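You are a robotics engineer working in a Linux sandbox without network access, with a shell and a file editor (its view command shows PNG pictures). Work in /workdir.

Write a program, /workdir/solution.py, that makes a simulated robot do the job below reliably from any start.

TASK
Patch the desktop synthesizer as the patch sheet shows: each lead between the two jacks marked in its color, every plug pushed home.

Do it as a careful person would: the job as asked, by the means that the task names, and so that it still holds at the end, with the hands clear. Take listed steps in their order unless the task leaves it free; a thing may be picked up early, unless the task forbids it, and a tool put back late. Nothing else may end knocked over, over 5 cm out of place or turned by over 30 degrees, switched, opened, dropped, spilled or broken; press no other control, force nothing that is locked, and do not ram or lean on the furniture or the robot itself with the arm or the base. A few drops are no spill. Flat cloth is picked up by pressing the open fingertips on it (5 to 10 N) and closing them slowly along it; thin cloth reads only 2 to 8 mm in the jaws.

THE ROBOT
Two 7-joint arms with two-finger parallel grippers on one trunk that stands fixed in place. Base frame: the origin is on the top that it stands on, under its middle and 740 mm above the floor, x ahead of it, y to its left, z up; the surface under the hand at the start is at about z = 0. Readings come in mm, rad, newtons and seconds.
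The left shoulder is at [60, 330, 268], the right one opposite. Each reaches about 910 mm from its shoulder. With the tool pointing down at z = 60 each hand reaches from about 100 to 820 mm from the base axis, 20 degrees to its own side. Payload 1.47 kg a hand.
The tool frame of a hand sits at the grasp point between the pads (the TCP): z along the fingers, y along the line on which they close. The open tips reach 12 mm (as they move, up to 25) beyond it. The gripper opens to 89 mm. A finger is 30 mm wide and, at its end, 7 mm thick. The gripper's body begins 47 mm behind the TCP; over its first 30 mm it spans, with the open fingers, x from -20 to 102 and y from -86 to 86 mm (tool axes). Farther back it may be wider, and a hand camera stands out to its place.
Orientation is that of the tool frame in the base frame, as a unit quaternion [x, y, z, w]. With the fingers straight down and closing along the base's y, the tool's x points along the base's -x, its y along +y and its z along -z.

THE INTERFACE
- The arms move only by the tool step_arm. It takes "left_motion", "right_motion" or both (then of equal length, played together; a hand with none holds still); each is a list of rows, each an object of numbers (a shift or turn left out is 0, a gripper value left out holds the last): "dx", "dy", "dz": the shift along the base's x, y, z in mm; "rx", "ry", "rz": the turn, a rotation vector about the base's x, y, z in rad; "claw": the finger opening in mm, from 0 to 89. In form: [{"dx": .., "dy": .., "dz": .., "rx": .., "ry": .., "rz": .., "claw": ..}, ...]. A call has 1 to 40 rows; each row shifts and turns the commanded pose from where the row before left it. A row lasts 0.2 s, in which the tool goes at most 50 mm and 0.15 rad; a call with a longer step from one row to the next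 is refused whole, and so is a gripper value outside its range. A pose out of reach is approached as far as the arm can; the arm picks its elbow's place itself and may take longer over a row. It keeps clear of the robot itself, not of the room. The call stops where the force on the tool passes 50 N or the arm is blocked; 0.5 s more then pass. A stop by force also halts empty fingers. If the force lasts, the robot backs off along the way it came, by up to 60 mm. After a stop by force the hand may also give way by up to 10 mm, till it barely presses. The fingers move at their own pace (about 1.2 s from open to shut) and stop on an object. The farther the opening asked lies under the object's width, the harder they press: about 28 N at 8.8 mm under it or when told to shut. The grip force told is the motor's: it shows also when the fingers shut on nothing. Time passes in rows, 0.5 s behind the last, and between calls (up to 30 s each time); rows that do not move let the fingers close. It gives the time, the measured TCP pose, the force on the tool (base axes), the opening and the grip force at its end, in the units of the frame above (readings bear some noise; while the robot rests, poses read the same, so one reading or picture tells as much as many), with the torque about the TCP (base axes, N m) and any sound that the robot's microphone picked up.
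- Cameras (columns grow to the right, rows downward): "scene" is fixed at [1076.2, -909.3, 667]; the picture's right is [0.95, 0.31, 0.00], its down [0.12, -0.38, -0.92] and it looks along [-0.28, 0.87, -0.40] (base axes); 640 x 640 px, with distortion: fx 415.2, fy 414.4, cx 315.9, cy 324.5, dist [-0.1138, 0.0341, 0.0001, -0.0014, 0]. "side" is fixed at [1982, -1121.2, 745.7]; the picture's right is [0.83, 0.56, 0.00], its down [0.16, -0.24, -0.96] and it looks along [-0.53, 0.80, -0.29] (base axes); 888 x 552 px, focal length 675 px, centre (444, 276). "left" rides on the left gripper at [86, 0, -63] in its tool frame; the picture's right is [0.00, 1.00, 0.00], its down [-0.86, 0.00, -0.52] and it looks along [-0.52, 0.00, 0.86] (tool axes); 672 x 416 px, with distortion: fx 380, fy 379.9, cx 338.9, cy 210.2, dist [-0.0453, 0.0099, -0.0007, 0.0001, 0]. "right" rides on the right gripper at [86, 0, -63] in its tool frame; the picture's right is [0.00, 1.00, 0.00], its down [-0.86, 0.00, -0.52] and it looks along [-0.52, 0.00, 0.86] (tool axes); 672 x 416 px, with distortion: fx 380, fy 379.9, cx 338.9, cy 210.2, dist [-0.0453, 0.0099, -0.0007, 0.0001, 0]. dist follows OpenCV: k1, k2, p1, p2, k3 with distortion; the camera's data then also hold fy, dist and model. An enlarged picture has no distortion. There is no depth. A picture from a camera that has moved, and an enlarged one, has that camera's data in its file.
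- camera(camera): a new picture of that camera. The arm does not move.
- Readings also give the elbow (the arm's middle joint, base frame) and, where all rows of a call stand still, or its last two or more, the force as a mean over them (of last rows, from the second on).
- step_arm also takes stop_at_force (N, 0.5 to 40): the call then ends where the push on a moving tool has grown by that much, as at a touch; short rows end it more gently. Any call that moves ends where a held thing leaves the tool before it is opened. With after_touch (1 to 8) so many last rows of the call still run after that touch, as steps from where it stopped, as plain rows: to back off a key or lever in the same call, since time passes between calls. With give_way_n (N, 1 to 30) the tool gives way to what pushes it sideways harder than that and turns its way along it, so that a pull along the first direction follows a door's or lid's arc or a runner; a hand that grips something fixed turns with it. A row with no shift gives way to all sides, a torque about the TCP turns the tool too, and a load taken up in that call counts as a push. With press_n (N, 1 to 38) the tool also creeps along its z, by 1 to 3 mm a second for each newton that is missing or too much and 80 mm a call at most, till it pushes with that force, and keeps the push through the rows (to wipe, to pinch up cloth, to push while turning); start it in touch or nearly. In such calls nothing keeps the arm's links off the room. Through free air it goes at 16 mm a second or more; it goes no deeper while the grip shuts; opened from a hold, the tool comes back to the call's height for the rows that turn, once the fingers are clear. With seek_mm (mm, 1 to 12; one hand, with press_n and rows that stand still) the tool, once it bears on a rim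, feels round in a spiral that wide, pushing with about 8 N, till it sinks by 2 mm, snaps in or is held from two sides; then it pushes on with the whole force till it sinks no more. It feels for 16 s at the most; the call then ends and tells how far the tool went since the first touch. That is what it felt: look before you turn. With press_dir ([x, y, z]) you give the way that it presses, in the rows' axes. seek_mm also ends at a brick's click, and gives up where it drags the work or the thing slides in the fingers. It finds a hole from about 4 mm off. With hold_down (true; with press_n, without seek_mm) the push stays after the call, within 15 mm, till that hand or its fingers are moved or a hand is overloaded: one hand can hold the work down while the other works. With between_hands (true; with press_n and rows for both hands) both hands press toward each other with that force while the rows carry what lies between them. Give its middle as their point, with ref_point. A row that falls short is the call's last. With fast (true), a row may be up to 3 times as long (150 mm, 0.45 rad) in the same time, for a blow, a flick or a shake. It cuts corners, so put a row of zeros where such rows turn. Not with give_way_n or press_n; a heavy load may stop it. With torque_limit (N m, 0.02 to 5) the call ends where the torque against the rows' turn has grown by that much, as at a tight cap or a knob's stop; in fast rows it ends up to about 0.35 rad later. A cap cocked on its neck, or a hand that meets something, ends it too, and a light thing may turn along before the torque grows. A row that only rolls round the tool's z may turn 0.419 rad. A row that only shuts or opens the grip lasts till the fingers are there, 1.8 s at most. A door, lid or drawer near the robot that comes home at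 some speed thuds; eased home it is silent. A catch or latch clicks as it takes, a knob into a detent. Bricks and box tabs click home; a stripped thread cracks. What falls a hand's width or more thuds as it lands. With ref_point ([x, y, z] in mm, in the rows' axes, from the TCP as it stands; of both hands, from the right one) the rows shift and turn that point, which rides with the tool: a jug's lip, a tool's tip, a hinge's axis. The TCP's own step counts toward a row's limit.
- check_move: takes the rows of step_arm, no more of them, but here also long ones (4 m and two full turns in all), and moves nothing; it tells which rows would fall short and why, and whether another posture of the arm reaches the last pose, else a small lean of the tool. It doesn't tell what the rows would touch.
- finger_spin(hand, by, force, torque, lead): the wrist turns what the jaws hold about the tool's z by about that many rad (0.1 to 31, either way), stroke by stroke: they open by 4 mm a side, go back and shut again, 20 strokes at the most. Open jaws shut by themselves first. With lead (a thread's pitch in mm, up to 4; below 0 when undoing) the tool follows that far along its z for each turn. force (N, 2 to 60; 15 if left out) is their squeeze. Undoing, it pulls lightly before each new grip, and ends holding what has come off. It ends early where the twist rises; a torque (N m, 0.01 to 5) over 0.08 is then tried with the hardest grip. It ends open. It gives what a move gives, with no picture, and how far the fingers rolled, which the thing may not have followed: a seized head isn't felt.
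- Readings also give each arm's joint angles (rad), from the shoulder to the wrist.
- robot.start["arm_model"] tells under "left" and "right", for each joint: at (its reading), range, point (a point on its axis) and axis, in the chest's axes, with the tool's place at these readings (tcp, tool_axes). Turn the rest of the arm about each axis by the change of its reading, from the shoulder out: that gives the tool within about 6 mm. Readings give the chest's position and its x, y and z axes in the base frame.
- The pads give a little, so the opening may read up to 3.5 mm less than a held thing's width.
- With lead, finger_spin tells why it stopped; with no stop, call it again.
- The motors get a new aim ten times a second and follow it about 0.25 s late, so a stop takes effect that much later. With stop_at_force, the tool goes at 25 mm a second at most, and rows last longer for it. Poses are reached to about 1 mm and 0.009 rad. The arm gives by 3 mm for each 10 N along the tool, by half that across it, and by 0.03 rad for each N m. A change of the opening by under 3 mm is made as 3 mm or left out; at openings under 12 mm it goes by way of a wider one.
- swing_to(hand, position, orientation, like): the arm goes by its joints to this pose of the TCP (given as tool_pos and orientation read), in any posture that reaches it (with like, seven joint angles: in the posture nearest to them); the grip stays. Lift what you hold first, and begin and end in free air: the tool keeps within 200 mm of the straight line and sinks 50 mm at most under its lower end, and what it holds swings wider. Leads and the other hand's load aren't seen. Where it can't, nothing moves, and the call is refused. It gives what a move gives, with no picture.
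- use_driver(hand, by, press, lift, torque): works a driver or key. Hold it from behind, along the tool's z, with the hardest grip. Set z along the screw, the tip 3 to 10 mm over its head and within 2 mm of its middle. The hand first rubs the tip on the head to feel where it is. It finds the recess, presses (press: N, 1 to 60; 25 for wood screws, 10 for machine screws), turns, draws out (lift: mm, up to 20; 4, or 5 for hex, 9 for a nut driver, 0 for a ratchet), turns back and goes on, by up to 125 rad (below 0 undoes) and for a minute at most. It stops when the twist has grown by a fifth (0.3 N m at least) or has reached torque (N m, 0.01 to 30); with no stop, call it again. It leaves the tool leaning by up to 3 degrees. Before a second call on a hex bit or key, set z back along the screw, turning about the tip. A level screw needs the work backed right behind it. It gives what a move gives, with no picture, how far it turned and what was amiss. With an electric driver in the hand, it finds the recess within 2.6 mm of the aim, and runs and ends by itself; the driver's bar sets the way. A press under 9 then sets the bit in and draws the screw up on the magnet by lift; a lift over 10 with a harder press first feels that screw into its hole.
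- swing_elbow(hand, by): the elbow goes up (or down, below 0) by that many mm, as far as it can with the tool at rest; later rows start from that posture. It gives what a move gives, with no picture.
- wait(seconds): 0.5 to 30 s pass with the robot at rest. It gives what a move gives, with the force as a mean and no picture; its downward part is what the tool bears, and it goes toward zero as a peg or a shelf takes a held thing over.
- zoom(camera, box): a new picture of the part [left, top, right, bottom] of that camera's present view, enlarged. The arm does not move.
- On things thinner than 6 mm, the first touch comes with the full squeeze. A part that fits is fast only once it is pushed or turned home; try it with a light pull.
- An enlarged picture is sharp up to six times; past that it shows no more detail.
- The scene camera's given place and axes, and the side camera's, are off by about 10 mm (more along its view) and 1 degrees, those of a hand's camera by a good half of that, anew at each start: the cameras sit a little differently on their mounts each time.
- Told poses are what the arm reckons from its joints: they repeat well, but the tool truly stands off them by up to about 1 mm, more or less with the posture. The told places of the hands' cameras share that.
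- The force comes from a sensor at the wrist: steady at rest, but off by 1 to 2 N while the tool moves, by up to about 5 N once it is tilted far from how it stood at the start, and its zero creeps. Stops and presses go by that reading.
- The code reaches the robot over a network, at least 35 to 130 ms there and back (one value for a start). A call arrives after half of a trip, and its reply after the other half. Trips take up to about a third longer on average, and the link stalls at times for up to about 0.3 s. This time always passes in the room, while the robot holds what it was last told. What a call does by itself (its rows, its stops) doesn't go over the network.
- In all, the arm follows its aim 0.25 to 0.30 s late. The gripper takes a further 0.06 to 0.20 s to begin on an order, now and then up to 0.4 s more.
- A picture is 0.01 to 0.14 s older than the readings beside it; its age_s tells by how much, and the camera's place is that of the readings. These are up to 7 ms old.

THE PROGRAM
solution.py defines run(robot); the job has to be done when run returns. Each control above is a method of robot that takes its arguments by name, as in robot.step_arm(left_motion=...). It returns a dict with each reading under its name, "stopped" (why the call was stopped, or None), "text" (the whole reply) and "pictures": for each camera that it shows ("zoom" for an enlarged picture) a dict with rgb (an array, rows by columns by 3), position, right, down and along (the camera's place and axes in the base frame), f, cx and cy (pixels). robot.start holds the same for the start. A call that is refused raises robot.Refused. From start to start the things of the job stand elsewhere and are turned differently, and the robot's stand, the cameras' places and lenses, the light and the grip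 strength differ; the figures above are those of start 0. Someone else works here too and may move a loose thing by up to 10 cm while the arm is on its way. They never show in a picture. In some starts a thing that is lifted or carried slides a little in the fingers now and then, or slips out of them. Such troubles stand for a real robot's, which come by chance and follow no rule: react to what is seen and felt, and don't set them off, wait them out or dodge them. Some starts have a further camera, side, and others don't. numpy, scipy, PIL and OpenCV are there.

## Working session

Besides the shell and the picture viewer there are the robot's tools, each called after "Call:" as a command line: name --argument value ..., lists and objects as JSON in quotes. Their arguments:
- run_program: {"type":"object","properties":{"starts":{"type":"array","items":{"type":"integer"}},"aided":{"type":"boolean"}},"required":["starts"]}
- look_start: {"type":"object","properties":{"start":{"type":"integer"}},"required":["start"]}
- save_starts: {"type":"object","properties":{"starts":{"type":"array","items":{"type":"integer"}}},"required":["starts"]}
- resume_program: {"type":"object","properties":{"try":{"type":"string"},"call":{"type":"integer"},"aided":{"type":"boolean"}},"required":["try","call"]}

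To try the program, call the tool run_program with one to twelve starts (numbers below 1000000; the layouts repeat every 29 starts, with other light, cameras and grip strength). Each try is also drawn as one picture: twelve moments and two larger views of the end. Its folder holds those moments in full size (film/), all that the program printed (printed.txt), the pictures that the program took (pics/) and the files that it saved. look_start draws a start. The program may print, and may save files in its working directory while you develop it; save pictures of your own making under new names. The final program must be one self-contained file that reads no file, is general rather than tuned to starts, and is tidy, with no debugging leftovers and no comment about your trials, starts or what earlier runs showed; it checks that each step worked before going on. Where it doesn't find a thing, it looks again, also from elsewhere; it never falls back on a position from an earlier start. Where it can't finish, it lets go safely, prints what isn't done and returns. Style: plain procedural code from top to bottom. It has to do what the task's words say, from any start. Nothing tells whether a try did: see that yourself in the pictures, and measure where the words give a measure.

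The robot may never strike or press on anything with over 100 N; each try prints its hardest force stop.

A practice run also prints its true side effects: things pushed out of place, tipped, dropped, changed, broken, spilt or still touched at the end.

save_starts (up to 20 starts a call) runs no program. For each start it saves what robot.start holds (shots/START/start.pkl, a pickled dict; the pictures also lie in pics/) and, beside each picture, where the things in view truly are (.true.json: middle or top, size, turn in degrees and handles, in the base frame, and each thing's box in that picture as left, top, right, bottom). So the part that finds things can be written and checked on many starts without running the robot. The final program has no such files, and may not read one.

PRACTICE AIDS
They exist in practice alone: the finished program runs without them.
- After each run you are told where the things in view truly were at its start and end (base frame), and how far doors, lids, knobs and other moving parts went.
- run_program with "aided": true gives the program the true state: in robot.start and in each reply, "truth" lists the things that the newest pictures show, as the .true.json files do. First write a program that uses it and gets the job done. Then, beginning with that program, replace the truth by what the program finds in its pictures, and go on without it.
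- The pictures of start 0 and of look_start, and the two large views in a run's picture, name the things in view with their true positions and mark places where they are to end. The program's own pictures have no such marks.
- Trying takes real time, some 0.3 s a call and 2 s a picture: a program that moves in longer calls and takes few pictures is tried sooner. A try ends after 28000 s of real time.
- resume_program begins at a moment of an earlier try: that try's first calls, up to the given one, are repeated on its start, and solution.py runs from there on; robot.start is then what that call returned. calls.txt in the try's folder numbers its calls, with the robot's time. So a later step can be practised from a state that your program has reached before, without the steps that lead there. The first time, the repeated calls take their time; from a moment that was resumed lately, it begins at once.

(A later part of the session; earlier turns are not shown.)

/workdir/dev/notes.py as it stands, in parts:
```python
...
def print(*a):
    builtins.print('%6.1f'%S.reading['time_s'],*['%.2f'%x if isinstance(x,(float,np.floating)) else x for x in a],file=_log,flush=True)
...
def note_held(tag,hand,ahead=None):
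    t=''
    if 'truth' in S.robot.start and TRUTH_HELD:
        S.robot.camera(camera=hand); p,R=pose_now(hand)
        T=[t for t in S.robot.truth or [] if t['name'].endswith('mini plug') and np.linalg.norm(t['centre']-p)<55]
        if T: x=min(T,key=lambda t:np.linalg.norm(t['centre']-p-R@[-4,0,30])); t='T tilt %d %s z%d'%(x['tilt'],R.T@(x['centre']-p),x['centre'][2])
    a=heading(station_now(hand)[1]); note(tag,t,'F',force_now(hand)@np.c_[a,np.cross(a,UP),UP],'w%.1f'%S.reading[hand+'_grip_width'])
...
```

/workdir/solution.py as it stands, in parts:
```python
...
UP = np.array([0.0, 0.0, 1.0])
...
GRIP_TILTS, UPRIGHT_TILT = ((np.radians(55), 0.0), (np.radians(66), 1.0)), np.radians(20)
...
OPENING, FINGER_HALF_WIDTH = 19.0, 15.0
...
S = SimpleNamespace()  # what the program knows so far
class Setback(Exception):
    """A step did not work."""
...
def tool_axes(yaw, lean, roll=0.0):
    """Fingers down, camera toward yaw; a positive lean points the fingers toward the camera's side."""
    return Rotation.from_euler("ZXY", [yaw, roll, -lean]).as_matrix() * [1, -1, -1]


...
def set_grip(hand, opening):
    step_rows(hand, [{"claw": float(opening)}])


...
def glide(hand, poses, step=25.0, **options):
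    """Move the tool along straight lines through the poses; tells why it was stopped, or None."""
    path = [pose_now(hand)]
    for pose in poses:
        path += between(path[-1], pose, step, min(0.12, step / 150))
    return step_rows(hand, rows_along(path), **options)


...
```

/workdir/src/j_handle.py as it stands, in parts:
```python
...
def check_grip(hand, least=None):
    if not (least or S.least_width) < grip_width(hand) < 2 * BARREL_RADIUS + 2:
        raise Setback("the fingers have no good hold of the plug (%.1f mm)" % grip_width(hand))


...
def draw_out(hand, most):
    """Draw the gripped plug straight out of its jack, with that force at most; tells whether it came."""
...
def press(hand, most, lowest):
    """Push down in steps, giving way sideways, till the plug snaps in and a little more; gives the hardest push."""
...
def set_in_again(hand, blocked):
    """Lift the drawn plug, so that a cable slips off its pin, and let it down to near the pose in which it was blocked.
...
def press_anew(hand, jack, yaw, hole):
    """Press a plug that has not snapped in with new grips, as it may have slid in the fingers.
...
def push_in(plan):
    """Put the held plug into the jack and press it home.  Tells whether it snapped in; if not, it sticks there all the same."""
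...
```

```bash
cd /workdir && wc -l src/* && cat b.sh && diff -u tmp/src_043/j_handle.py src/j_handle.py
```

```text
   144 src/a_head.py
   154 src/b_arm.py
   159 src/c_move.py
    86 src/d_cam.py
   114 src/e_synth.py
    74 src/f_sheet.py
    94 src/g_survey.py
   247 src/h_plug.py
   575 src/i_plan.py
   404 src/j_handle.py
   357 src/k_run.py
     9 src/setup_dev.py
  2417 total
#!/bin/sh
cd /workdir; cat src/[a-k]_*.py | grep -v '^ *note[a-z_]*(' > tmp/final.py; cat tmp/final.py "$@" > solution.py
--- tmp/src_043/j_handle.py	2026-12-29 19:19:44.854459199 +0000
+++ src/j_handle.py	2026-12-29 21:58:04.434823496 +0000
@@ -88,13 +88,18 @@
     raise Setback("the fingers got no good hold of the plug (%.1f mm)" % width)
 
 
-def pull_out(hand, jack):
-    """Draw the gripped plug straight out of its jack."""
-    stopped = glide(hand, [shifted(pose_now(hand), 22 * UP)], 1.5, stop_at_force=30)
+def draw_out(hand, most):
+    """Draw the gripped plug straight out of its jack, with that force at most; tells whether it came."""
+    heard, S.heard = S.heard, set()
+    stopped = glide(hand, [shifted(pose_now(hand), 22 * UP)], 1.5, stop_at_force=most)
     note_held("pulled %s" % stopped, hand)
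-    if "pop" in S.heard or is_holding(hand) and not stopped:
+    came, S.heard = "pop" in S.heard or is_holding(hand) and not stopped, heard
+    return came
+
+
+def unseat(hand, jack):
+    if draw_out(hand, 30):
         del S.seated[jack]
-        S.heard.discard("pop")
     else:
         set_grip(hand, OPENING)
     check_grip(hand)
@@ -195,6 +200,16 @@
     return pushes[1] - pushes[0] > 4.2
 
 
+def ease_off(hand):
+    """Give way to the push on the tool, step by step, so that the synthesizer is not dragged."""
+    for _ in range(8):
+        push = push_now(hand)
+        note("  ease", push)
+        if np.linalg.norm(push) < 4.5:
+            return
+        step_rows(hand, [dict(dx=0.27 * push[0], dy=0.27 * push[1], dz=min(0.27 * push[2], 3))])
+
+
 def press(hand, most, lowest):
     """Push down in steps, giving way sideways, till the plug snaps in and a little more; gives the hardest push."""
     snapped, waited, push, hardest = "snap" in S.heard, 0, push_now(hand), 0
@@ -209,10 +224,7 @@
         snapped, push = "snap" in S.heard, push_now(hand)
         hardest = max(hardest, push[2])
         note("  press", pinch_now(hand)[2] - lowest, push, snapped)
-    for _ in range(2):
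-        push = push_now(hand)
-        if np.linalg.norm(push) > 5:
-            step_rows(hand, [dict(dx=0.15 * push[0], dy=0.15 * push[1], dz=0.27 * push[2])])
+    ease_off(hand)
     return hardest
 
 
@@ -237,28 +249,53 @@
     raise Setback("the pin did not find the jack")
 
 
-def push_in(plan):
-    """Put the held plug into the jack and press it home, with a new grip if it slides in the fingers.
-    One that is blocked, as by a cable under it, is drawn out again.
-    Tells whether it snapped in; if not, it sticks there all the same."""
-    hand, S.trying = plan.taking.hand, plan.mark
-    S.heard.discard("snap")
-    hole = find_jack(hand, plan.jack, plan.yaw)
-    press(hand, 30, hole[2] + 13)
-    most = min(42, 30 + 6 * S.blocked.count(plan.jack))
+def set_in_again(hand, blocked):
+    """Lift the drawn plug, so that a cable slips off its pin, and let it down to near the pose in which it was blocked.
+    Tells whether its pin is in the jack again."""
+    glide(hand, [shifted(blocked, 60 * UP)], 5, stop_at_force=5)
+    glide(hand, [shifted(blocked, 17 * UP)], 5, stop_at_force=5)
+    settle(hand, shifted(blocked, 17 * UP), 0.4)
+    note_dbg("above %s" % (pose_now(hand)[0] - blocked[0]), hand)
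+    glide(hand, [shifted(blocked, 5 * UP)], 1.5, stop_at_force=4)
+    note_dbg("again %s" % (pose_now(hand)[0] - blocked[0]), hand)
+    if pose_now(hand)[0][2] > blocked[0][2] + 8:
+        step_rows(hand, [{}] * 2, press_n=9, press_dir=[0, 0, -1], seek_mm=5)
+        note(S.reading["text"][-400:])
+    note_dbg("sought %s" % (pose_now(hand)[0] - blocked[0]), hand)
+    return is_holding(hand) and pose_now(hand)[0][2] < blocked[0][2] + 8
+
+
+def press_anew(hand, jack, yaw, hole):
+    """Press a plug that has not snapped in with new grips, as it may have slid in the fingers.
+    One that is blocked, as by a cable under it, is drawn out and set in once more; if that is no help, it is taken away."""
+    def is_blocked(force, enough):
+        return press(hand, force, hole[2] + 9) >= enough and "snap" not in S.heard
+
+    most, pull = [(30, 30), (36, 30), (42, 7)][min(S.blocked.count(jack), 2)]
     for height, force, enough in ((22, most, most - 4), (28, most, most - 4), (22, 42, 0)):
         if "snap" in S.heard:
-            break
+            return
         note_held("stuck", hand)
         set_grip(hand, OPENING)
-        axes = tool_axes(plan.yaw, -UPRIGHT_TILT)
+        axes = tool_axes(yaw, -UPRIGHT_TILT)
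         glide(hand, [(hole + height * UP - axes @ [0, 0, 19], axes)], 3, stop_at_force=8)
         set_grip(hand, 0)
         check_grip(hand, 4)
-        blocked = press(hand, force, hole[2] + 13) >= enough and "snap" not in S.heard
-        if blocked and not glide(hand, [shifted(pose_now(hand), 20 * UP)], 4, stop_at_force=7):
-            S.blocked.append(plan.jack)
-            raise Setback("the plug did not go home")
+        if is_blocked(force, enough):
+            pose = pose_now(hand)
+            note_dbg("blocked", hand)
+            if draw_out(hand, pull) and (not set_in_again(hand, pose) or is_blocked(force, enough) and draw_out(hand, pull)):
+                S.blocked.append(jack)
+                raise Setback("the plug did not go home")
+
+
+def push_in(plan):
+    """Put the held plug into the jack and press it home.  Tells whether it snapped in; if not, it sticks there all the same."""
+    hand, S.trying = plan.taking.hand, plan.mark
+    S.heard.discard("snap")
+    hole = find_jack(hand, plan.jack, plan.yaw)
+    press(hand, 30, hole[2] + 13)
+    press_anew(hand, plan.jack, plan.yaw, hole)
     return "snap" in S.heard
 
 
@@ -304,15 +341,14 @@
     S.way_back, S.trailing = [plan.taking.pick] * 2, False
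     pick_up(plan.taking, S.least_width if plan.jack is None else FIRM_WIDTH)
     if plan.laid and plan.jack is not None and seated_jack(colour) is not None:
-        pull_out(hand, seated_jack(colour))
+        unseat(hand, seated_jack(colour))
     carry(colour, plan)
-    if plan.jack is None:
-        S.laid_at[colour].append(plan.laid[0].point)
-    else:
+    if plan.jack is not None:
         S.snapped[plan.jack] = push_in(plan)
         S.seated[plan.jack] = colour
     if plan.laid:
         S.last_place[colour] = plan.laid[0].point
+        S.laid_at[colour].append(plan.laid[0].point)
     S.lying[colour] = [] if by_cable else plan.laid
     let_go(hand)
     note_far(plan)
```

View /workdir/tmp/m.png

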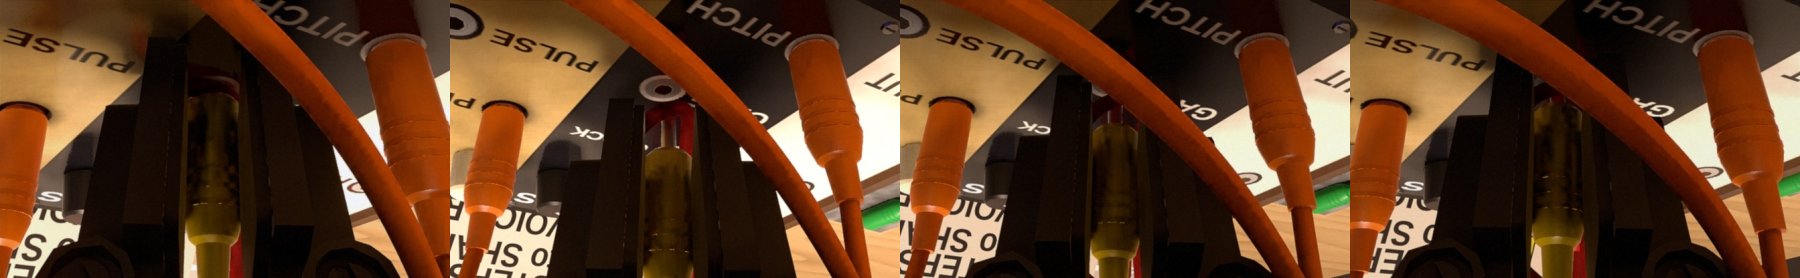

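```bash
cd /workdir && sed -n 195,404p src/j_handle.py
```

```text
    side, pushes = pose_now(hand)[1][:, 1], []
    for way in (1.5, -3, 1.5):
        step_rows(hand, [dict(dx=way * side[0], dy=way * side[1])] * 2)
        pushes.append(push_now(hand) @ side)
    note("sideways", np.array(pushes))
    return pushes[1] - pushes[0] > 4.2


def ease_off(hand):
    """Give way to the push on the tool, step by step, so that the synthesizer is not dragged."""
    for _ in range(8):
        push = push_now(hand)
        note("  ease", push)
        if np.linalg.norm(push) < 4.5:
            return
        step_rows(hand, [dict(dx=0.27 * push[0], dy=0.27 * push[1], dz=min(0.27 * push[2], 3))])


def press(hand, most, lowest):
    """Push down in steps, giving way sideways, till the plug snaps in and a little more; gives the hardest push."""
    snapped, waited, push, hardest = "snap" in S.heard, 0, push_now(hand), 0
    note("from", pinch_now(hand)[2] - lowest)
    while not (snapped and push[2] > 13) and waited < 4 and pinch_now(hand)[2] > lowest:
        down = np.clip(0.35 * ((17 if snapped else most) - push[2]), 0, 2.2)
        before = pinch_now(hand)[2]
        if step_rows(hand, [dict(dx=0.27 * push[0], dy=0.27 * push[1], dz=-down)]):
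            hardest = most
            break
        waited += snapped or down < 1 and before - pinch_now(hand)[2] < 0.3
        snapped, push = "snap" in S.heard, push_now(hand)
        hardest = max(hardest, push[2])
        note("  press", pinch_now(hand)[2] - lowest, push, snapped)
    ease_off(hand)
    return hardest


def find_jack(hand, jack, yaw):
    """Get the held plug to stand with its pin in the jack; gives the jack's place."""
    for short in (1, 3.5, 1, 2.5):
        go_along(hand, seating_stations(jack, yaw)[:1], 5, stop_at_force=6)
        check_grip(hand, FIRM_WIDTH - 0.3)
        hole, view = aim(hand, jack)
        S.force_zero = force_now(hand)
        ball = feel_tip(hand, hole, S.tilt, view)
        S.tilt = np.arctan2(*(ball - PINCH)[[0, 2]])
        if S.tilt > np.radians(75):
            raise Setback("the plug lies too flat in the fingers")
        if stand_up(hand, hole, yaw, ball, short):
            level = hole[2] + np.linalg.norm(ball - PINCH) + PIN_RADIUS - 4.5
            rock_in(hand, yaw, level)
            if held_by_jack(hand):
                return hole
            S.tilt = UPRIGHT_TILT if pinch_now(hand)[2] > level + 2 else S.tilt
        glide(hand, [shifted(pose_now(hand), 14 * UP)], 5, stop_at_force=6)
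    raise Setback("the pin did not find the jack")


def set_in_again(hand, blocked):
    """Lift the drawn plug, so that a cable slips off its pin, and let it down to near the pose in which it was blocked.
    Tells whether its pin is in the jack again."""
    glide(hand, [shifted(blocked, 60 * UP)], 5, stop_at_force=5)
    glide(hand, [shifted(blocked, 17 * UP)], 5, stop_at_force=5)
    settle(hand, shifted(blocked, 17 * UP), 0.4)
    note_dbg("above %s" % (pose_now(hand)[0] - blocked[0]), hand)
    glide(hand, [shifted(blocked, 5 * UP)], 1.5, stop_at_force=4)
    note_dbg("again %s" % (pose_now(hand)[0] - blocked[0]), hand)
    if pose_now(hand)[0][2] > blocked[0][2] + 8:
        step_rows(hand, [{}] * 2, press_n=9, press_dir=[0, 0, -1], seek_mm=5)
        note(S.reading["text"][-400:])
    note_dbg("sought %s" % (pose_now(hand)[0] - blocked[0]), hand)
    return is_holding(hand) and pose_now(hand)[0][2] < blocked[0][2] + 8


def press_anew(hand, jack, yaw, hole):
    """Press a plug that has not snapped in with new grips, as it may have slid in the fingers.
    One that is blocked, as by a cable under it, is drawn out and set in once more; if that is no help, it is taken away."""
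    def is_blocked(force, enough):
        return press(hand, force, hole[2] + 9) >= enough and "snap" not in S.heard

    most, pull = [(30, 30), (36, 30), (42, 7)][min(S.blocked.count(jack), 2)]
    for height, force, enough in ((22, most, most - 4), (28, most, most - 4), (22, 42, 0)):
        if "snap" in S.heard:
            return
        note_held("stuck", hand)
        set_grip(hand, OPENING)
        axes = tool_axes(yaw, -UPRIGHT_TILT)
        glide(hand, [(hole + height * UP - axes @ [0, 0, 19], axes)], 3, stop_at_force=8)
        set_grip(hand, 0)
        check_grip(hand, 4)
        if is_blocked(force, enough):
            pose = pose_now(hand)
            note_dbg("blocked", hand)
            if draw_out(hand, pull) and (not set_in_again(hand, pose) or is_blocked(force, enough) and draw_out(hand, pull)):
                S.blocked.append(jack)
                raise Setback("the plug did not go home")


def push_in(plan):
    """Put the held plug into the jack and press it home.  Tells whether it snapped in; if not, it sticks there all the same."""
    hand, S.trying = plan.taking.hand, plan.mark
    S.heard.discard("snap")
    hole = find_jack(hand, plan.jack, plan.yaw)
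    press(hand, 30, hole[2] + 13)
    press_anew(hand, plan.jack, plan.yaw, hole)
    return "snap" in S.heard


def let_go(hand):
    """Open the fingers and rise from among the cables; where one holds the hand back, go down a little and aside."""
    open_fingers(hand)
    lowest = station_now(hand).place[2]
    for count, aside in enumerate(ESCAPES):
        here = station_now(hand)
        clear = raised(here, max(HOVER_HEIGHT, here.place[2] + 5))
        if not glide(hand, [station_pose(clear)], 4.5, stop_at_force=max(3, 3 * (count - 4))):
            break
        note_stop("hooked", hand, count)
        here = station_now(hand)
        below = raised(here, max(lowest, here.place[2] - 8))
        beside = below._replace(place=below.place + turn(UP * here.yaw)[:, :2] @ aside)
        glide(hand, [station_pose(below)], 4)
        glide(hand, [station_pose(beside)], 4, stop_at_force=3)
    if grip_width(hand) > OPENING + 3:
        set_grip(hand, OPENING)


def carry(colour, plan):
    """Take the held plug along the plan's legs, letting a hanging lead come to rest between them."""
    hand, S.way_back, S.trailing = plan.taking.hand, [plan.taking.pick], False
    for count, leg in enumerate(plan.legs):
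        S.way_back = S.way_back + leg
        if count:
            note_hang(plan)
            command("wait", seconds=2)
            S.lying[colour], S.trailing = plan.laid, True
        feel_along(hand, leg)
        check_grip(hand)
        check_place(hand, leg[-1], plan.mark)
    note_far(plan)
    if plan.jack is None:
        glide(hand, [shifted(pose_now(hand), -25 * UP)], 5, stop_at_force=4)


def carry_out(colour, plan):
    hand, S.tilt, by_cable = plan.taking.hand, plan.taking.tilt, plan.taking.plug.beyond > 0
    S.least_width = LEAST_ON_CABLE if by_cable else LEAST_ON_PLUG
    S.way_back, S.trailing = [plan.taking.pick] * 2, False
    pick_up(plan.taking, S.least_width if plan.jack is None else FIRM_WIDTH)
    if plan.laid and plan.jack is not None and seated_jack(colour) is not None:
        unseat(hand, seated_jack(colour))
    carry(colour, plan)
    if plan.jack is not None:
        S.snapped[plan.jack] = push_in(plan)
        S.seated[plan.jack] = colour
    if plan.laid:
        S.last_place[colour] = plan.laid[0].point
        S.laid_at[colour].append(plan.laid[0].point)
    S.lying[colour] = [] if by_cable else plan.laid
    let_go(hand)
    note_far(plan)


def carry_back(hand):
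    """Take the held plug back the way it came, which also undoes what its cable has caught on, and set it down."""
    pick, way = S.way_back[0], S.way_back[1:]
    feel_along(hand, way[nearest_station(hand, way)::-1])
    glide(hand, [station_pose(lifted(pick, 3))], 4, stop_at_force=3)


def lay_aside(hand, colour):
    """Lay the held plug of a trailing lead where it can be picked up well; gives the plugs as they then lie."""
    axis = pose_now(hand)[1] @ held_axis(max(S.tilt, 0.9))
    plug = SimpleNamespace(point=pinch_now(hand) + (PINCH_TO_TIP - POINT_TO_TIP) * axis, axis=axis, beyond=0)
    taking = SimpleNamespace(hand=hand, plug=plug, pick=station_now(hand), cost=0, tracks=present_track(hand))
    plan = plan_laying(colour, [taking])
    if plan is None:
        return []
    carry(colour, plan)
    return plan.laid


def is_holding(hand):
    return LEAST_ON_CABLE < grip_width(hand) < OPENING - 3


def sink(hand):
    """Go down as far as there is room, so that what the fingers hold does not fall."""
    way = way_through(hand, [station_now(hand), raised(station_now(hand), 20)])
    while not can_follow(hand, way):
        way.pop()
    glide(hand, [station_pose(station) for station in way], 8, stop_at_force=3)


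def put_down(hand, colour):
    """After a setback: lay down what the fingers may hold, and lift the hand clear."""
    laid = []
    try:
        if is_holding(hand):
            S.least_width = LEAST_ON_CABLE
            if np.linalg.norm(pinch_now(hand) - to_base(S.synth, JACKS), axis=1).min() < 45:
                go_along(hand, [lifted(station_now(hand), 20)], 5, stop_at_force=6)
            laid = lay_aside(hand, colour) if S.trailing else []
            if not laid:
                carry_back(hand)
    except Setback as setback:
        print("While laying it down:", setback)
        if is_holding(hand):
            sink(hand)
    S.lying[colour] = laid
    let_go(hand)
```

```bash
cd /workdir && cat src/k_run.py
```

```text
# ---------------------------------------------------------------- the job

def find_synth_again(views):
    """Follow the synthesizer if the pictures show that it has been moved; tells whether they show it at all."""
    def support(synth):
        jacks = max(len(fit_synth(view, synth, (4,))[1]) for view in views)
        return jacks + sum(shown > PLAIN for shown in plugs_shown(views, synth).values())

    here = support(S.synth)
    if here < 13:
        spread = 24 if here > 3 else 180
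        found = find_synth(views, S.synth.origin, 130, S.synth.yaw + np.radians(np.arange(-spread, spread + 1, 3)))[0]
        there = support(found)
        note("synth", here, there, found.origin - S.synth.origin, np.degrees(wrap(found.yaw - S.synth.yaw)))
        if there > max(here + 1, 5):
            S.synth, here = found, there
    return here > 5


def likeliest(colour, plugs):
    """Of the plugs that were seen, the plainest that can be the lead's loose ones."""
    def joined(a, b):
        return 20 < np.linalg.norm(a - b) < CABLE_LENGTH + 70

    if seated_jack(colour) is None:
        groups = [[plug] for plug in plugs] + [[a, b] for a, b in combinations(plugs, 2) if joined(a.point, b.point)]
    else:
        groups = [[plug] for plug in plugs if joined(plug.point, to_base(S.synth, JACKS[seated_jack(colour)]))]
    return max(groups, key=lambda group: sum(plug.score - 0.5 for plug in group), default=[])


def search(colours, places, twist=0.0):
    """Look at one place after another (u, v) till the loose plugs of these colours, or at length one, have been seen."""
    seen = {colour: [] for colour in colours}
    for count, (u, v) in enumerate(places):
        missing = [colour for colour in colours if not seen[colour]
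                   or count < 3 and sum(plug.score > 0.75 for plug in S.lying[colour]) < loose_count(colour)]
        if not missing:
            return
        target = to_base(S.synth, [u, v, -PANEL_HEIGHT])
        views = look_round(target, twist)
        note_view("search", *views, centre=target)
        if abs(u) < SYNTH_HALF[0] and views:
            find_synth_again(views)
        for colour in missing:
            seen[colour] += find_plugs(colour, views, target, 290)
            S.lying[colour] = likeliest(colour, seen[colour])
            note("found", colour, *map(show, S.lying[colour]))


def look_at_plug(hand, colour, point, over):
    """Close pictures from several sides of the station over the point; gives the plug as they show it, or None."""
    corners = point + 95 * np.array([[1, 0, 0], [-1, 0, 0], [0, 1, 0], [0, -1, 0]])
    views, best = [], None
    for shift, lean in (((0, 65), 0.1), ((0, -65), 0.1), ((-70, 0), 0.3), ((70, 0), -0.1), ((0, 0), 0.1), ((0, 0), None)):
        viewpoint = over if lean is None else Station(over.place + turn(UP * over.yaw)[:, :2] @ shift, over.yaw, lean)
        way = way_through(hand, [station_now(hand), viewpoint])
        if not can_follow(hand, way):
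            continue
        go_along(hand, way, 40)
        views.append(look_closer(hand, corners))
        if len(views) > 1:
            best = max([seen for seen in find_plugs(colour, views, point, 130) if seen.score > 0.62], default=None,
                       key=lambda seen: seen.score - np.linalg.norm(seen.point - point) / 500)
            from_both_sides = best is None or np.ptp([view.told[0] @ unit(np.cross(best.axis, UP)) for view in views]) > 60
            if from_both_sides and (len(views) > 3 or best and best.score > 0.82):
                break
    note_view("plug", *views, centre=point, colour=colour)
    return best


def measure_plug(colour, taking):
    """Look at the plug from over its pick, and once more if it lies far from there."""
    over = raised(taking.pick, HOVER_HEIGHT)
    seen = look_at_plug(taking.hand, colour, taking.plug.point, over)
    if seen is None:
        raise Setback("the %s plug is not where it was" % colour)
    off = (seen.point - taking.plug.point) * [1, 1, 0]
    if np.linalg.norm(off) > 40:
        seen = look_at_plug(taking.hand, colour, seen.point, over._replace(place=over.place + off)) or seen
    note_seen(colour, seen, taking.plug)
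    S.lying[colour] = [seen if plug is taking.plug else plug for plug in S.lying[colour]]
    return seen


def robot_agrees(plan):
    """Ask the robot whether it will reach the plug and the jack; a place that it won't is shunned from now on."""
    hand, pick = plan.taking.hand, plan.taking.pick
    way = way_through(hand, [station_now(hand), raised(pick, HOVER_HEIGHT), pick])
    for stations, ends, mark in ((way[:-1], way[-1:], pick), (way + sum(plan.legs, []), plan.after[:-1], plan.mark)):
        if falls_short(hand, list(map(station_pose, stations)), list(map(station_pose, ends))):
            S.mishaps.append((hand, mark, HOPELESS, 0.2))
            return False
    return True


def stand_by(plan):
    """Bring the hand over the plan's pick; a posture that the robot does not take is not planned with again."""
    S.hand, S.trying = plan.taking.hand, plan.taking.pick
    park(other_hand(S.hand))
    travel(S.hand, plan.posture)
    if np.abs(joints(S.hand) - plan.posture).max() > 0.35:
        note("declined", plan.posture, joints(S.hand))
        S.declined[S.hand].append(plan.posture)


def approach(colour):
    """Bring a hand over a loose plug of the lead and measure the plug; gives the plan to go on from there, or None."""
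    measured = None
    for _ in range(6):
        first = choose_plan(colour, S.lying[colour])
        if first is None:
            break
        note("plan", colour, describe(first))
        stand_by(first)
        fresh = first.taking.plug is not measured
        measured = measure_plug(colour, first.taking) if fresh else measured
        plan = choose_plan(colour, [measured], S.hand)
        if plan is None or (plan.jack is None) > (first.jack is None) or plan.cost > first.cost + 1:
            if not fresh:
                S.mishaps.append((S.hand, first.taking.pick, 1.5, 0.6))
            if fresh or plan is None:
                continue
        note("then", describe(plan))
        if robot_agrees(plan):
            S.trying = plan.taking.pick
            return plan
    return None


def find_holds(colour):
    """Look at the lead from six sides, for the best few places at which a hand can take its cable."""
    ends = [(plug.point - POINT_TO_CABLE * plug.axis, -plug.axis, (True, loose_count(colour) == 2)) for plug in S.lying[colour]]
    if seated_jack(colour) is not None:
        ends.append((to_base(S.synth, JACKS[seated_jack(colour)] + 35 * UP), UP, (False, True)))
    if not ends:
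        return []
    middle = np.mean([end[0] for end in ends], 0) * [1, 1, 0]
    views = look_round(middle, -0.45) + look_round(middle, 0.45)
    note_view("cable", *views, colour=colour)
    grips = [grip for end in ends if views for hold in cable_holds(colour, views, *end) for grip in moving_grips(hold, ROLLS)]
    costs = np.min([strain_at(hand, [grip.pick for grip in grips], 8) + [grip.cost + mishaps(hand, grip.pick) for grip in grips]
                    for hand in HANDS], 0) if grips else np.zeros(0)
    holds = []
    for k in np.argsort(costs)[:np.isfinite(costs).sum()]:
        if all(np.linalg.norm(grips[k].plug.point - hold.point) > 22 for hold in holds):
            holds.append(grips[k].plug)
    note("holds", *["%d %s" % (h.beyond, to_frame(S.synth, h.point).round()) for h in holds])
    return holds[:5]


def approach_by(planner):
    """Bring a hand to the start of what the planner proposes; gives the plan to go on from there, or None."""
    for _ in range(4):
        first = planner(None)
        if first is None:
            break
        note("plan rescue", first.taking.plug.beyond, describe(first))
        stand_by(first)
        plan = planner(first.taking)
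        if plan and robot_agrees(plan):
            note("then", describe(plan))
            S.trying = plan.taking.pick
            return plan
        S.mishaps.append((S.hand, first.taking.pick, 1.5, 0.6))
    return None


def approach_cable(colour):
    """Where no plug can be taken: a plan to lay the lead better by its cable, or None."""
    holds = find_holds(colour)
    return approach_by(lambda near: best_laying(colour, [near.plug] if near else holds, near and near.hand))


def approach_seated(colour):
    """Where the loose end is caught: a plan to lift the lead out by its seated end and lay it anew, or None."""
    return None if seated_jack(colour) is None else approach_by(lambda near: best_reseating(colour, near and near.hand))


def next_plan(colour, setbacks):
    """By a loose plug; else, and first after each two setbacks, by the cable and by the seated plug in turn."""
    rescues = [approach_seated, approach_cable] if S.rescued.count(colour) % 2 else [approach_cable, approach_seated]
    for way in rescues + [approach] if setbacks in (2, 4) else [approach] + rescues:
        plan = way(colour)
        if plan:
            S.rescued += [colour] * (way in rescues)
            return plan
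    raise Setback("no way to take it")


def find_lead(colour, twist):
    """Search round the lead's seated end, or else outward from where it last was."""
    if seated_jack(colour) is None:
        near = to_frame(S.synth, S.last_place[colour])[:2]
        places = [(np.clip(near[0], -150, 150), -90)] + sorted(SEARCH_PLACES, key=lambda place: np.linalg.norm(place - near))
    else:
        u = JACKS[seated_jack(colour), 0]
        places = [(u, -110), (u - 140, 10), (u + 140, 10)]
    search([colour], places, twist)


def check_panel():
    """Look at the seated plugs from several sides; one that doesn't show is no longer counted as seated.
    After the sound of a plug coming out, the doubt goes against the least plain one."""
    enough, views = PLAIN if "pop" in S.heard else FAINT, []
    S.heard.clear()
    for hand, twist in zip(2 * (S.hand, other_hand(S.hand)), (0, 0, 0.4, 0.4)):
        park(other_hand(hand))
        seen = panel_views(hand, twist)
        note_view("check", *seen)
        if seen and find_synth_again(seen):
            views += seen
            if min(plugs_shown(views, S.synth).values(), default=1) > enough:
                return
    if not views:
        raise Setback("the synthesizer is not to be seen")
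    shown = plugs_shown(views, S.synth)
    for jack in [jack for jack in shown if shown[jack] <= max(FAINT, min(shown.values()))]:
        colour = S.seated.pop(jack)
        S.lying[colour], S.last_place[colour] = [], to_base(S.synth, JACKS[jack])
        print("No %s plug shows in %s." % (colour, JACK_NAMES[jack]))


def patch_lead(colour):
    """Seat the lead's loose plugs, looking anew after a setback, and no more after five in a row."""
    setbacks = 0
    for attempt in range(11):
        if loose_count(colour) == 0 or setbacks == 5:
            return
        try:
            S.trying = None
            if setbacks or "pop" in S.heard:
                check_panel()
            if not S.lying[colour]:
                find_lead(colour, 0.5 * (attempt % 3 - 1))
            carry_out(colour, next_plan(colour, setbacks))
            note_scene(colour)
            setbacks = 0
        except Setback as setback:
            print("The %s lead: %s" % (colour, setback))
            note_scene("fail_" + colour)
            setbacks += 1
            if S.trying is not None:
                S.mishaps.append((S.hand, S.trying, 1.5, 0.6))
                S.last_place[colour] = S.trying.place
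            put_down(S.hand, colour)


def lead_order():
    """From one end of the panel to the other, beginning where an arm's foot stands in front of it."""
    feet = to_frame(S.synth, [foot_of(hand) for hand in HANDS])
    way = -1 if any(v < 0 and 0 < u < SYNTH_HALF[0] + 35 for u, v, _ in feet) else 1
    return sorted(S.patch, key=lambda colour: way * JACKS[S.patch[colour], 0].mean())


def get_ready(robot):
    S.robot, S.reading = robot, robot.start
    S.arms = {hand: make_arm(robot.start, hand) for hand in HANDS}
    S.mount = {hand: np.zeros(6) for hand in HANDS}
    S.synth = S.sheet = None
    S.lens, S.colour_table, S.patch, S.seated, S.snapped, S.memory = {}, {}, {}, {}, {}, {}
    S.free_height, S.hand, S.heard = SHEET_HEIGHT + 20, HANDS[0], set()
    S.mishaps, S.missed, S.blocked, S.rescued, S.declined = [], [], [], [], {hand: [] for hand in HANDS}


def outline(points):
    return cv2.convexHull(np.array(points, np.float32)[:, :2].copy())


def map_table():
    """The outline of what is known of the table, and of the boards on which the leads lie side by side."""
    plugs = sum(S.lying.values(), [])
    known = [plug.point for plug in plugs] + [foot_of(hand) for hand in HANDS]
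    known += list(to_base(S.synth, [[u, v, 0] for u in (-SYNTH_HALF[0], SYNTH_HALF[0]) for v in (-200, 220)]))
    known += [to_base(S.synth, [to_frame(S.synth, plug.point)[0] - 15, 220, 0]) for plug in plugs]
    S.table = outline(known)
    (beyond, beside), S.boards = BOARD_MARGINS, []
    for side in (-1, 1):
        group = [plug for plug in plugs if side * to_frame(S.synth, plug.point)[0] > SYNTH_HALF[0]]
        if group:
            yaw = np.angle(sum(np.exp(2j * yaw_of(plug.axis)) for plug in group)) / 2
            along, across = heading(yaw), heading(yaw + np.pi / 2)
            S.boards.append(outline([plug.point + a * np.sign(plug.axis @ along) * along + b * across for plug in group
                                     for a in (beyond, beyond - BOARD_LENGTH) for b in (-beside, beside)]))


def shove(hand, way, gap, length):
    """Push slowly with the fingers, which stand that gap before a wall; the arm gives, so it takes several goes.
    Tells how far the wall went."""
    start, moved = pose_now(hand), 0
    for _ in range(4):
        stopped = glide(hand, [shifted(start, (gap + length) * way)], 1.5, stop_at_force=35)
        moved = max(0, (pose_now(hand)[0] - start[0]) @ way - gap)
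        note("pushed", hand, length, moved, force_now(hand), stopped)
        if stopped or moved > length - 4:
            break
    glide(hand, [shifted(start, -5 * way)], 5)
    return moved


def make_room():
    """Slide the synthesizer back a little if it stands so near an arm's foot that a cable could come to lean on that.
    Tells whether it was tried."""
    back = heading(S.synth.yaw + np.pi / 2)
    rear = to_base(S.synth, [[u, SYNTH_HALF[1], -PANEL_HEIGHT] for u in np.linspace(-SYNTH_HALF[0], SYNTH_HALF[0], 19)])
    length = min(FOOT_ROOM - feet_distance(to_base(S.synth, JACKS)), sheet_distance(rear).min(), 25)
    before = to_base(S.synth, [0, -SYNTH_HALF[1] - FINGER_HALF_WIDTH - 10, -PANEL_HEIGHT / 2])
    pushes = [SimpleNamespace(plug=None, tilt=0, cost=0, pick=Station(before, yaw_of(way))) for way in (back, -back)]
    push = min(takings(pushes, None) if length > 8 else [], key=lambda push: push.tracks[2].min(), default=None)
    if push is None:
        return False
    park(other_hand(push.hand))
    travel(push.hand, push.tracks[0][push.tracks[2].argmin()])
    if not glide(push.hand, [station_pose(push.pick)], 10, stop_at_force=6):
        S.synth = frame(S.synth.origin + shove(push.hand, back, 10, length) * back, S.synth.yaw)
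    let_go(push.hand)
    return True


def look_things_over():
    survey()
    views = calibrate_hands()
    for hand in HANDS:
        learn_colours(hand, views)
    S.patch = read_patch()
    if make_room():
        calibrate_hands()
    S.laid_at, S.lying = ({colour: [] for colour in S.patch} for _ in range(2))
    S.last_place = {colour: S.synth.origin for colour in S.patch}
    search(list(S.patch), SEARCH_PLACES[:3])
    map_table()


def run(robot):
    get_ready(robot)
    try:
        look_things_over()
        for _ in range(3):
            for colour in lead_order():
                patch_lead(colour)
            check_panel()
            if not any(loose_count(colour) for colour in S.patch):
                break
    except Setback as setback:
        print("Stopping:", setback)
    for hand in HANDS:
        try:
            park(hand)
        except Setback as setback:
            print("The %s hand stays where it is: %s" % (hand, setback))
    undone = ["%s in %s%s" % (colour, JACK_NAMES[jack], " (it sticks there, but gave no snap)" * (jack in S.seated))
              for colour in S.patch for jack in S.patch[colour] if not (jack in S.seated and S.snapped[jack])]
    if undone or not S.patch:
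        print("Not done:", ", ".join(undone) or "no lead is patched")
    else:
        print("All leads are patched.")
```

```bash
cd /workdir && cat tmp/ed.py && python3 - <<'E'
import re
p='/workdir/src/j_handle.py'
s=open(p).read()
a=s.index('def set_in_again(')
b=s.index('def push_in(')
new='''def press_anew(hand, jack, yaw, hole):
    """Press a plug that has not snapped in with new grips, as it may have slid in the fingers.
    One that is blocked, as by a cable under it, is drawn out again."""
    most, pull = [(30, 30), (36, 30), (42, 7)][min(S.blocked.count(jack), 2)]
    for height, force, enough in ((22, most, most - 4), (28, most, most - 4), (22, 42, 0)):
        if "snap" in S.heard:
            return
        note_held("stuck", hand)
        set_grip(hand, OPENING)
        axes = tool_axes(yaw, -UPRIGHT_TILT)
        glide(hand, [(hole + height * UP - axes @ [0, 0, 19], axes)], 3, stop_at_force=8)
        set_grip(hand, 0)
        check_grip(hand, 4)
        if press(hand, force, hole[2] + 9) >= enough and "snap" not in S.heard and draw_out(hand, pull):
            S.blocked.append(jack)
            raise Setback("the plug did not go home")


'''
s=s[:a]+new+s[b:]
open(p,'w').write(s)
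E
./b.sh && python3 -m py_compile solution.py && grep -n "note" solution.py | head; awk 'length>130' solution.py | wc -l; wc -l solution.py; ls tmp/*.py | tr '\n' ' '
```

```text
def sub(f,a,b,n=1):
    s=open('/workdir/src/'+f).read(); assert a in s,(f,a); open('/workdir/src/'+f,'w').write(s.replace(a,b,n))
def cut(f,a,b,new):
    s=open('/workdir/src/'+f).read(); i=s.index(a); j=s.index(b,i) if b else len(s); open('/workdir/src/'+f,'w').write(s[:i]+new+s[j:])
0
2345 solution.py
tmp/a.py tmp/a1.py tmp/a2.py tmp/a3.py tmp/a4.py tmp/a5.py tmp/ba.py tmp/c1.py tmp/c2.py tmp/c3.py tmp/cl.py tmp/common.py tmp/d1.py tmp/d2.py tmp/d3.py tmp/dbg.py tmp/dbg2.py tmp/e.py tmp/e1.py tmp/e2.py tmp/e3.py tmp/e30.py tmp/e31.py tmp/e32.py tmp/e33.py tmp/e34.py tmp/e4.py tmp/e40.py tmp/e41.py tmp/e42.py tmp/e5.py tmp/e50.py tmp/e51.py tmp/e6.py tmp/e7.py tmp/ed.py tmp/final.py tmp/jz.py tmp/k1.py tmp/k2.py tmp/lay.py tmp/lo.py tmp/lo2.py tmp/mkres.py tmp/ov.py tmp/p1.py tmp/p2.py tmp/p3.py tmp/p4.py tmp/p5.py tmp/pic.py tmp/pr.py tmp/q1.py tmp/q2.py tmp/q3.py tmp/q4.py tmp/r1.py tmp/r390.py tmp/rs.py tmp/sol_off.py tmp/sol_old.py tmp/sumo.py tmp/t1.py tmp/t10.py tmp/t2.py tmp/t3.py tmp/t4.py tmp/t5.py tmp/t6.py tmp/t7.py tmp/t8.py tmp/t9.py tmp/tl.py tmp/top.py tmp/vx.py tmp/w1.py tmp/w2.py tmp/w3.py tmp/w4.py tmp/w5.py tmp/w6.py tmp/w7.py 
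```

```bash
cd /workdir && diff -u tmp/src_043/i_plan.py src/i_plan.py; diff -u tmp/src_043/k_run.py src/k_run.py; for f in a_head b_arm c_move d_cam e_synth f_sheet g_survey h_plug; do diff -u tmp/src_043/$f.py src/$f.py; done
```

```text
--- tmp/src_043/i_plan.py	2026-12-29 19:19:44.854432919 +0000
+++ src/i_plan.py	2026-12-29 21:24:54.933097331 +0000
@@ -87,7 +87,7 @@
         return follow(hand, present_track(hand), way_through(hand, [station_now(hand), over, pick]))
     starts = []
     for q in postures(S.arms[hand], station_pose(over), PARKED, ARCH_HEIGHT, 72) if gripper_fits(pick) else []:
-        if all(np.abs(q - other).max() > 0.25 for other in starts):
+        if all(np.abs(q - other).max() > gap for others, gap in ((starts, 0.25), (S.declined[hand], 0.6)) for other in others):
             starts.append(q)
     starts = np.array(starts[:14]).reshape(-1, 7)
     return follow(hand, (starts, starts, np.zeros(len(starts))), way_through(hand, [over, pick]))
@@ -142,6 +142,11 @@
                for failed, old, cost, spread in S.mishaps if failed == hand)
 
 
+def repeat_cost(place, before):
+    """The cost of laying a plug where it has lain before, to no avail."""
+    return 2 * sum(np.linalg.norm(place - old) < 45 for old in before)
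+
+
 def takings(grips, standing):
     """The grips that a hand can reach, each with that hand and its tracks."""
     found = [SimpleNamespace(plug=grip.plug, tilt=grip.tilt, pick=grip.pick, cost=grip.cost + mishaps(hand, grip.pick),
@@ -250,7 +255,8 @@
         ends = loose_ends(colour, jack) if anchor is None else [(0, lying_plug(to_base(S.synth, JACKS[anchor]), 0))]
         for further, far in ends if strain.min() < np.inf else []:
             cable = cable_cost(hand, pick, last, far.point, anchor is None)
-            yield jack, far, cost + further + cable + mishaps(hand, last), strain
+            repeated = repeat_cost(far.point, S.laid_at[colour]) * (anchor is None)
+            yield jack, far, cost + further + cable + repeated + mishaps(hand, last), strain
 
 
 def feet_distance(points):
@@ -536,7 +542,7 @@
 def plan_laying(colour, options):
     """The best plan found to lay a plug down, after one of these takings, where it can be picked up well; or None."""
     best, before = None, S.laid_at[colour] + [plug.point for plug in S.lying[colour]]
-    choices = [(cost + taking.cost + 2 * sum(np.linalg.norm(laid.point - old) < 45 for old in before), taking, laid)
+    choices = [(cost + taking.cost + repeat_cost(laid.point, before), taking, laid)
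                for held in {id(taking.plug): taking.plug for taking in options}.values()
                for cost, laid in laying_places(colour, held) for taking in options if taking.plug is held]
     for cost, taking, laid in sorted(choices, key=lambda choice: choice[0] + choice[1].tracks[2].min())[:400]:
--- tmp/src_043/k_run.py	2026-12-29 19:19:44.854478119 +0000
+++ src/k_run.py	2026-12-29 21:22:28.680922709 +0000
@@ -96,9 +96,13 @@
 
 
 def stand_by(plan):
+    """Bring the hand over the plan's pick; a posture that the robot does not take is not planned with again."""
     S.hand, S.trying = plan.taking.hand, plan.taking.pick
     park(other_hand(S.hand))
     travel(S.hand, plan.posture)
+    if np.abs(joints(S.hand) - plan.posture).max() > 0.35:
+        note("declined", plan.posture, joints(S.hand))
+        S.declined[S.hand].append(plan.posture)
 
 
 def approach(colour):
@@ -175,11 +179,12 @@
 
 
 def next_plan(colour, setbacks):
-    """By a loose plug, by the cable or by the seated plug; after each two setbacks the next of these comes first."""
-    ways = [approach, approach_cable, approach_seated]
-    for way in np.roll(ways, -(setbacks // 2) * (setbacks % 2 == 0)):
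+    """By a loose plug; else, and first after each two setbacks, by the cable and by the seated plug in turn."""
+    rescues = [approach_seated, approach_cable] if S.rescued.count(colour) % 2 else [approach_cable, approach_seated]
+    for way in rescues + [approach] if setbacks in (2, 4) else [approach] + rescues:
         plan = way(colour)
         if plan:
+            S.rescued += [colour] * (way in rescues)
             return plan
     raise Setback("no way to take it")
 
@@ -256,7 +261,7 @@
     S.synth = S.sheet = None
     S.lens, S.colour_table, S.patch, S.seated, S.snapped, S.memory = {}, {}, {}, {}, {}, {}
     S.free_height, S.hand, S.heard = SHEET_HEIGHT + 20, HANDS[0], set()
-    S.mishaps, S.missed, S.blocked = [], [], []
+    S.mishaps, S.missed, S.blocked, S.rescued, S.declined = [], [], [], [], {hand: [] for hand in HANDS}
 
 
 def outline(points):
```

```bash
cd /workdir && for d in runs/043_start*; do echo "$d $(ls -l --time-style=+%H:%M $d/pics | sed -n 2p | awk '{print $6}') $(ls -l --time-style=+%H:%M $d/pics | tail -1 | awk '{print $6}') $(tail -1 $d/calls.txt | cut -c1-60)"; done; ls runs/043_start389; df -h /workdir | tail -1; python3 - <<'E'
import ast,re
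src=open('/workdir/solution.py').read()
tree=ast.parse(src)
names=[n.name for n in tree.body if isinstance(n,(ast.FunctionDef,ast.ClassDef))]
for n in tree.body:
    if isinstance(n,ast.Assign):
        for t in n.targets:
            names+= [x.id for x in ast.walk(t) if isinstance(x,ast.Name)]
for n in names:
    if len(re.findall(r'\b'+n+r'\b',src))<2: print('unused',n)
import builtins
defined=set(names)|set(dir(builtins))
for n in ast.walk(tree):
    if isinstance(n,(ast.Import,ast.ImportFrom)):
        defined|={a.asname or a.name.split('.')[0] for a in n.names}
for f in tree.body:
    if isinstance(f,ast.FunctionDef):
        loc=set()
        for n in ast.walk(f):
            if isinstance(n,ast.Name) and isinstance(n.ctx,ast.Store): loc.add(n.id)
            if isinstance(n,ast.arg): loc.add(n.arg)
            if isinstance(n,ast.FunctionDef): loc.add(n.name)
            if isinstance(n,ast.ExceptHandler) and n.name: loc.add(n.name)
        used={n.id for n in ast.walk(f) if isinstance(n,ast.Name) and isinstance(n.ctx,ast.Load)}
        for u in used-loc-defined: print('undefined',f.name,u)
        for u in loc-used-{f.name,'_'}: print('unused local',f.name,u)
E
```

```text
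runs/043_start389 00:00 00:00 1867 3017.2 s swing_to
runs/043_start390 00:00 00:00 2745 4219.4 s camera
runs/043_start391 00:00 00:00 1211 1979.5 s swing_to
runs/043_start392 00:00 00:00 1150 2096.5 s swing_to
runs/043_start393 00:00 00:00 1211 2079.4 s swing_to
runs/043_start394 00:00 00:00 1175 2006.9 s swing_to
runs/043_start395 00:00 00:00 1457 2465.8 s swing_to
runs/043_start396 00:00 00:00 1501 2611.3 s swing_to
runs/043_start397 00:00 00:00 1205 2042.0 s swing_to
runs/043_start398 00:00 00:00 1159 2030.5 s swing_to
runs/043_start399 00:00 00:00 1237 2129.0 s swing_to
runs/043_start400 00:00 00:00 1165 1961.5 s swing_to
calls.txt
film
film.png
log.txt
pics
printed.txt
s0407_red.jpg
s0524_red.jpg
s0682_red.jpg
s0849_orange.jpg
s0942_hooked.jpg
s0945_hooked.jpg
s0949_hooked.jpg
s0951_hooked.jpg
s0961_orange.jpg
s1104_fail_yellow.jpg
s1277_yellow.jpg
s1302_fail_yellow.jpg
s1304_hooked.jpg
s1422_felt.jpg
s1423_fail_yellow.jpg
s1590_yellow.jpg
s1684_yellow.jpg
s1837_green.jpg
s1935_green.jpg
s2066_pink.jpg
s2145_pink.jpg
s2202_purple.jpg
s2371_purple.jpg
s2395_fail_purple.jpg
s2395_felt.jpg
s2559_purple.jpg
s2684_blue.jpg
s2774_blue.jpg
s2885_white.jpg
s2982_white.jpg
solution.py
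views
/dev/vda        252G  9.5G   72G  12% /
```

```bash
cd /workdir && rm -rf tmp/src_047 && cp -r src tmp/src_047 && cp solution.py tmp/final_047.py && md5sum solution.py
```

```text
50937ec49a28b2e314c0bf7328cbe9ec  solution.py
```

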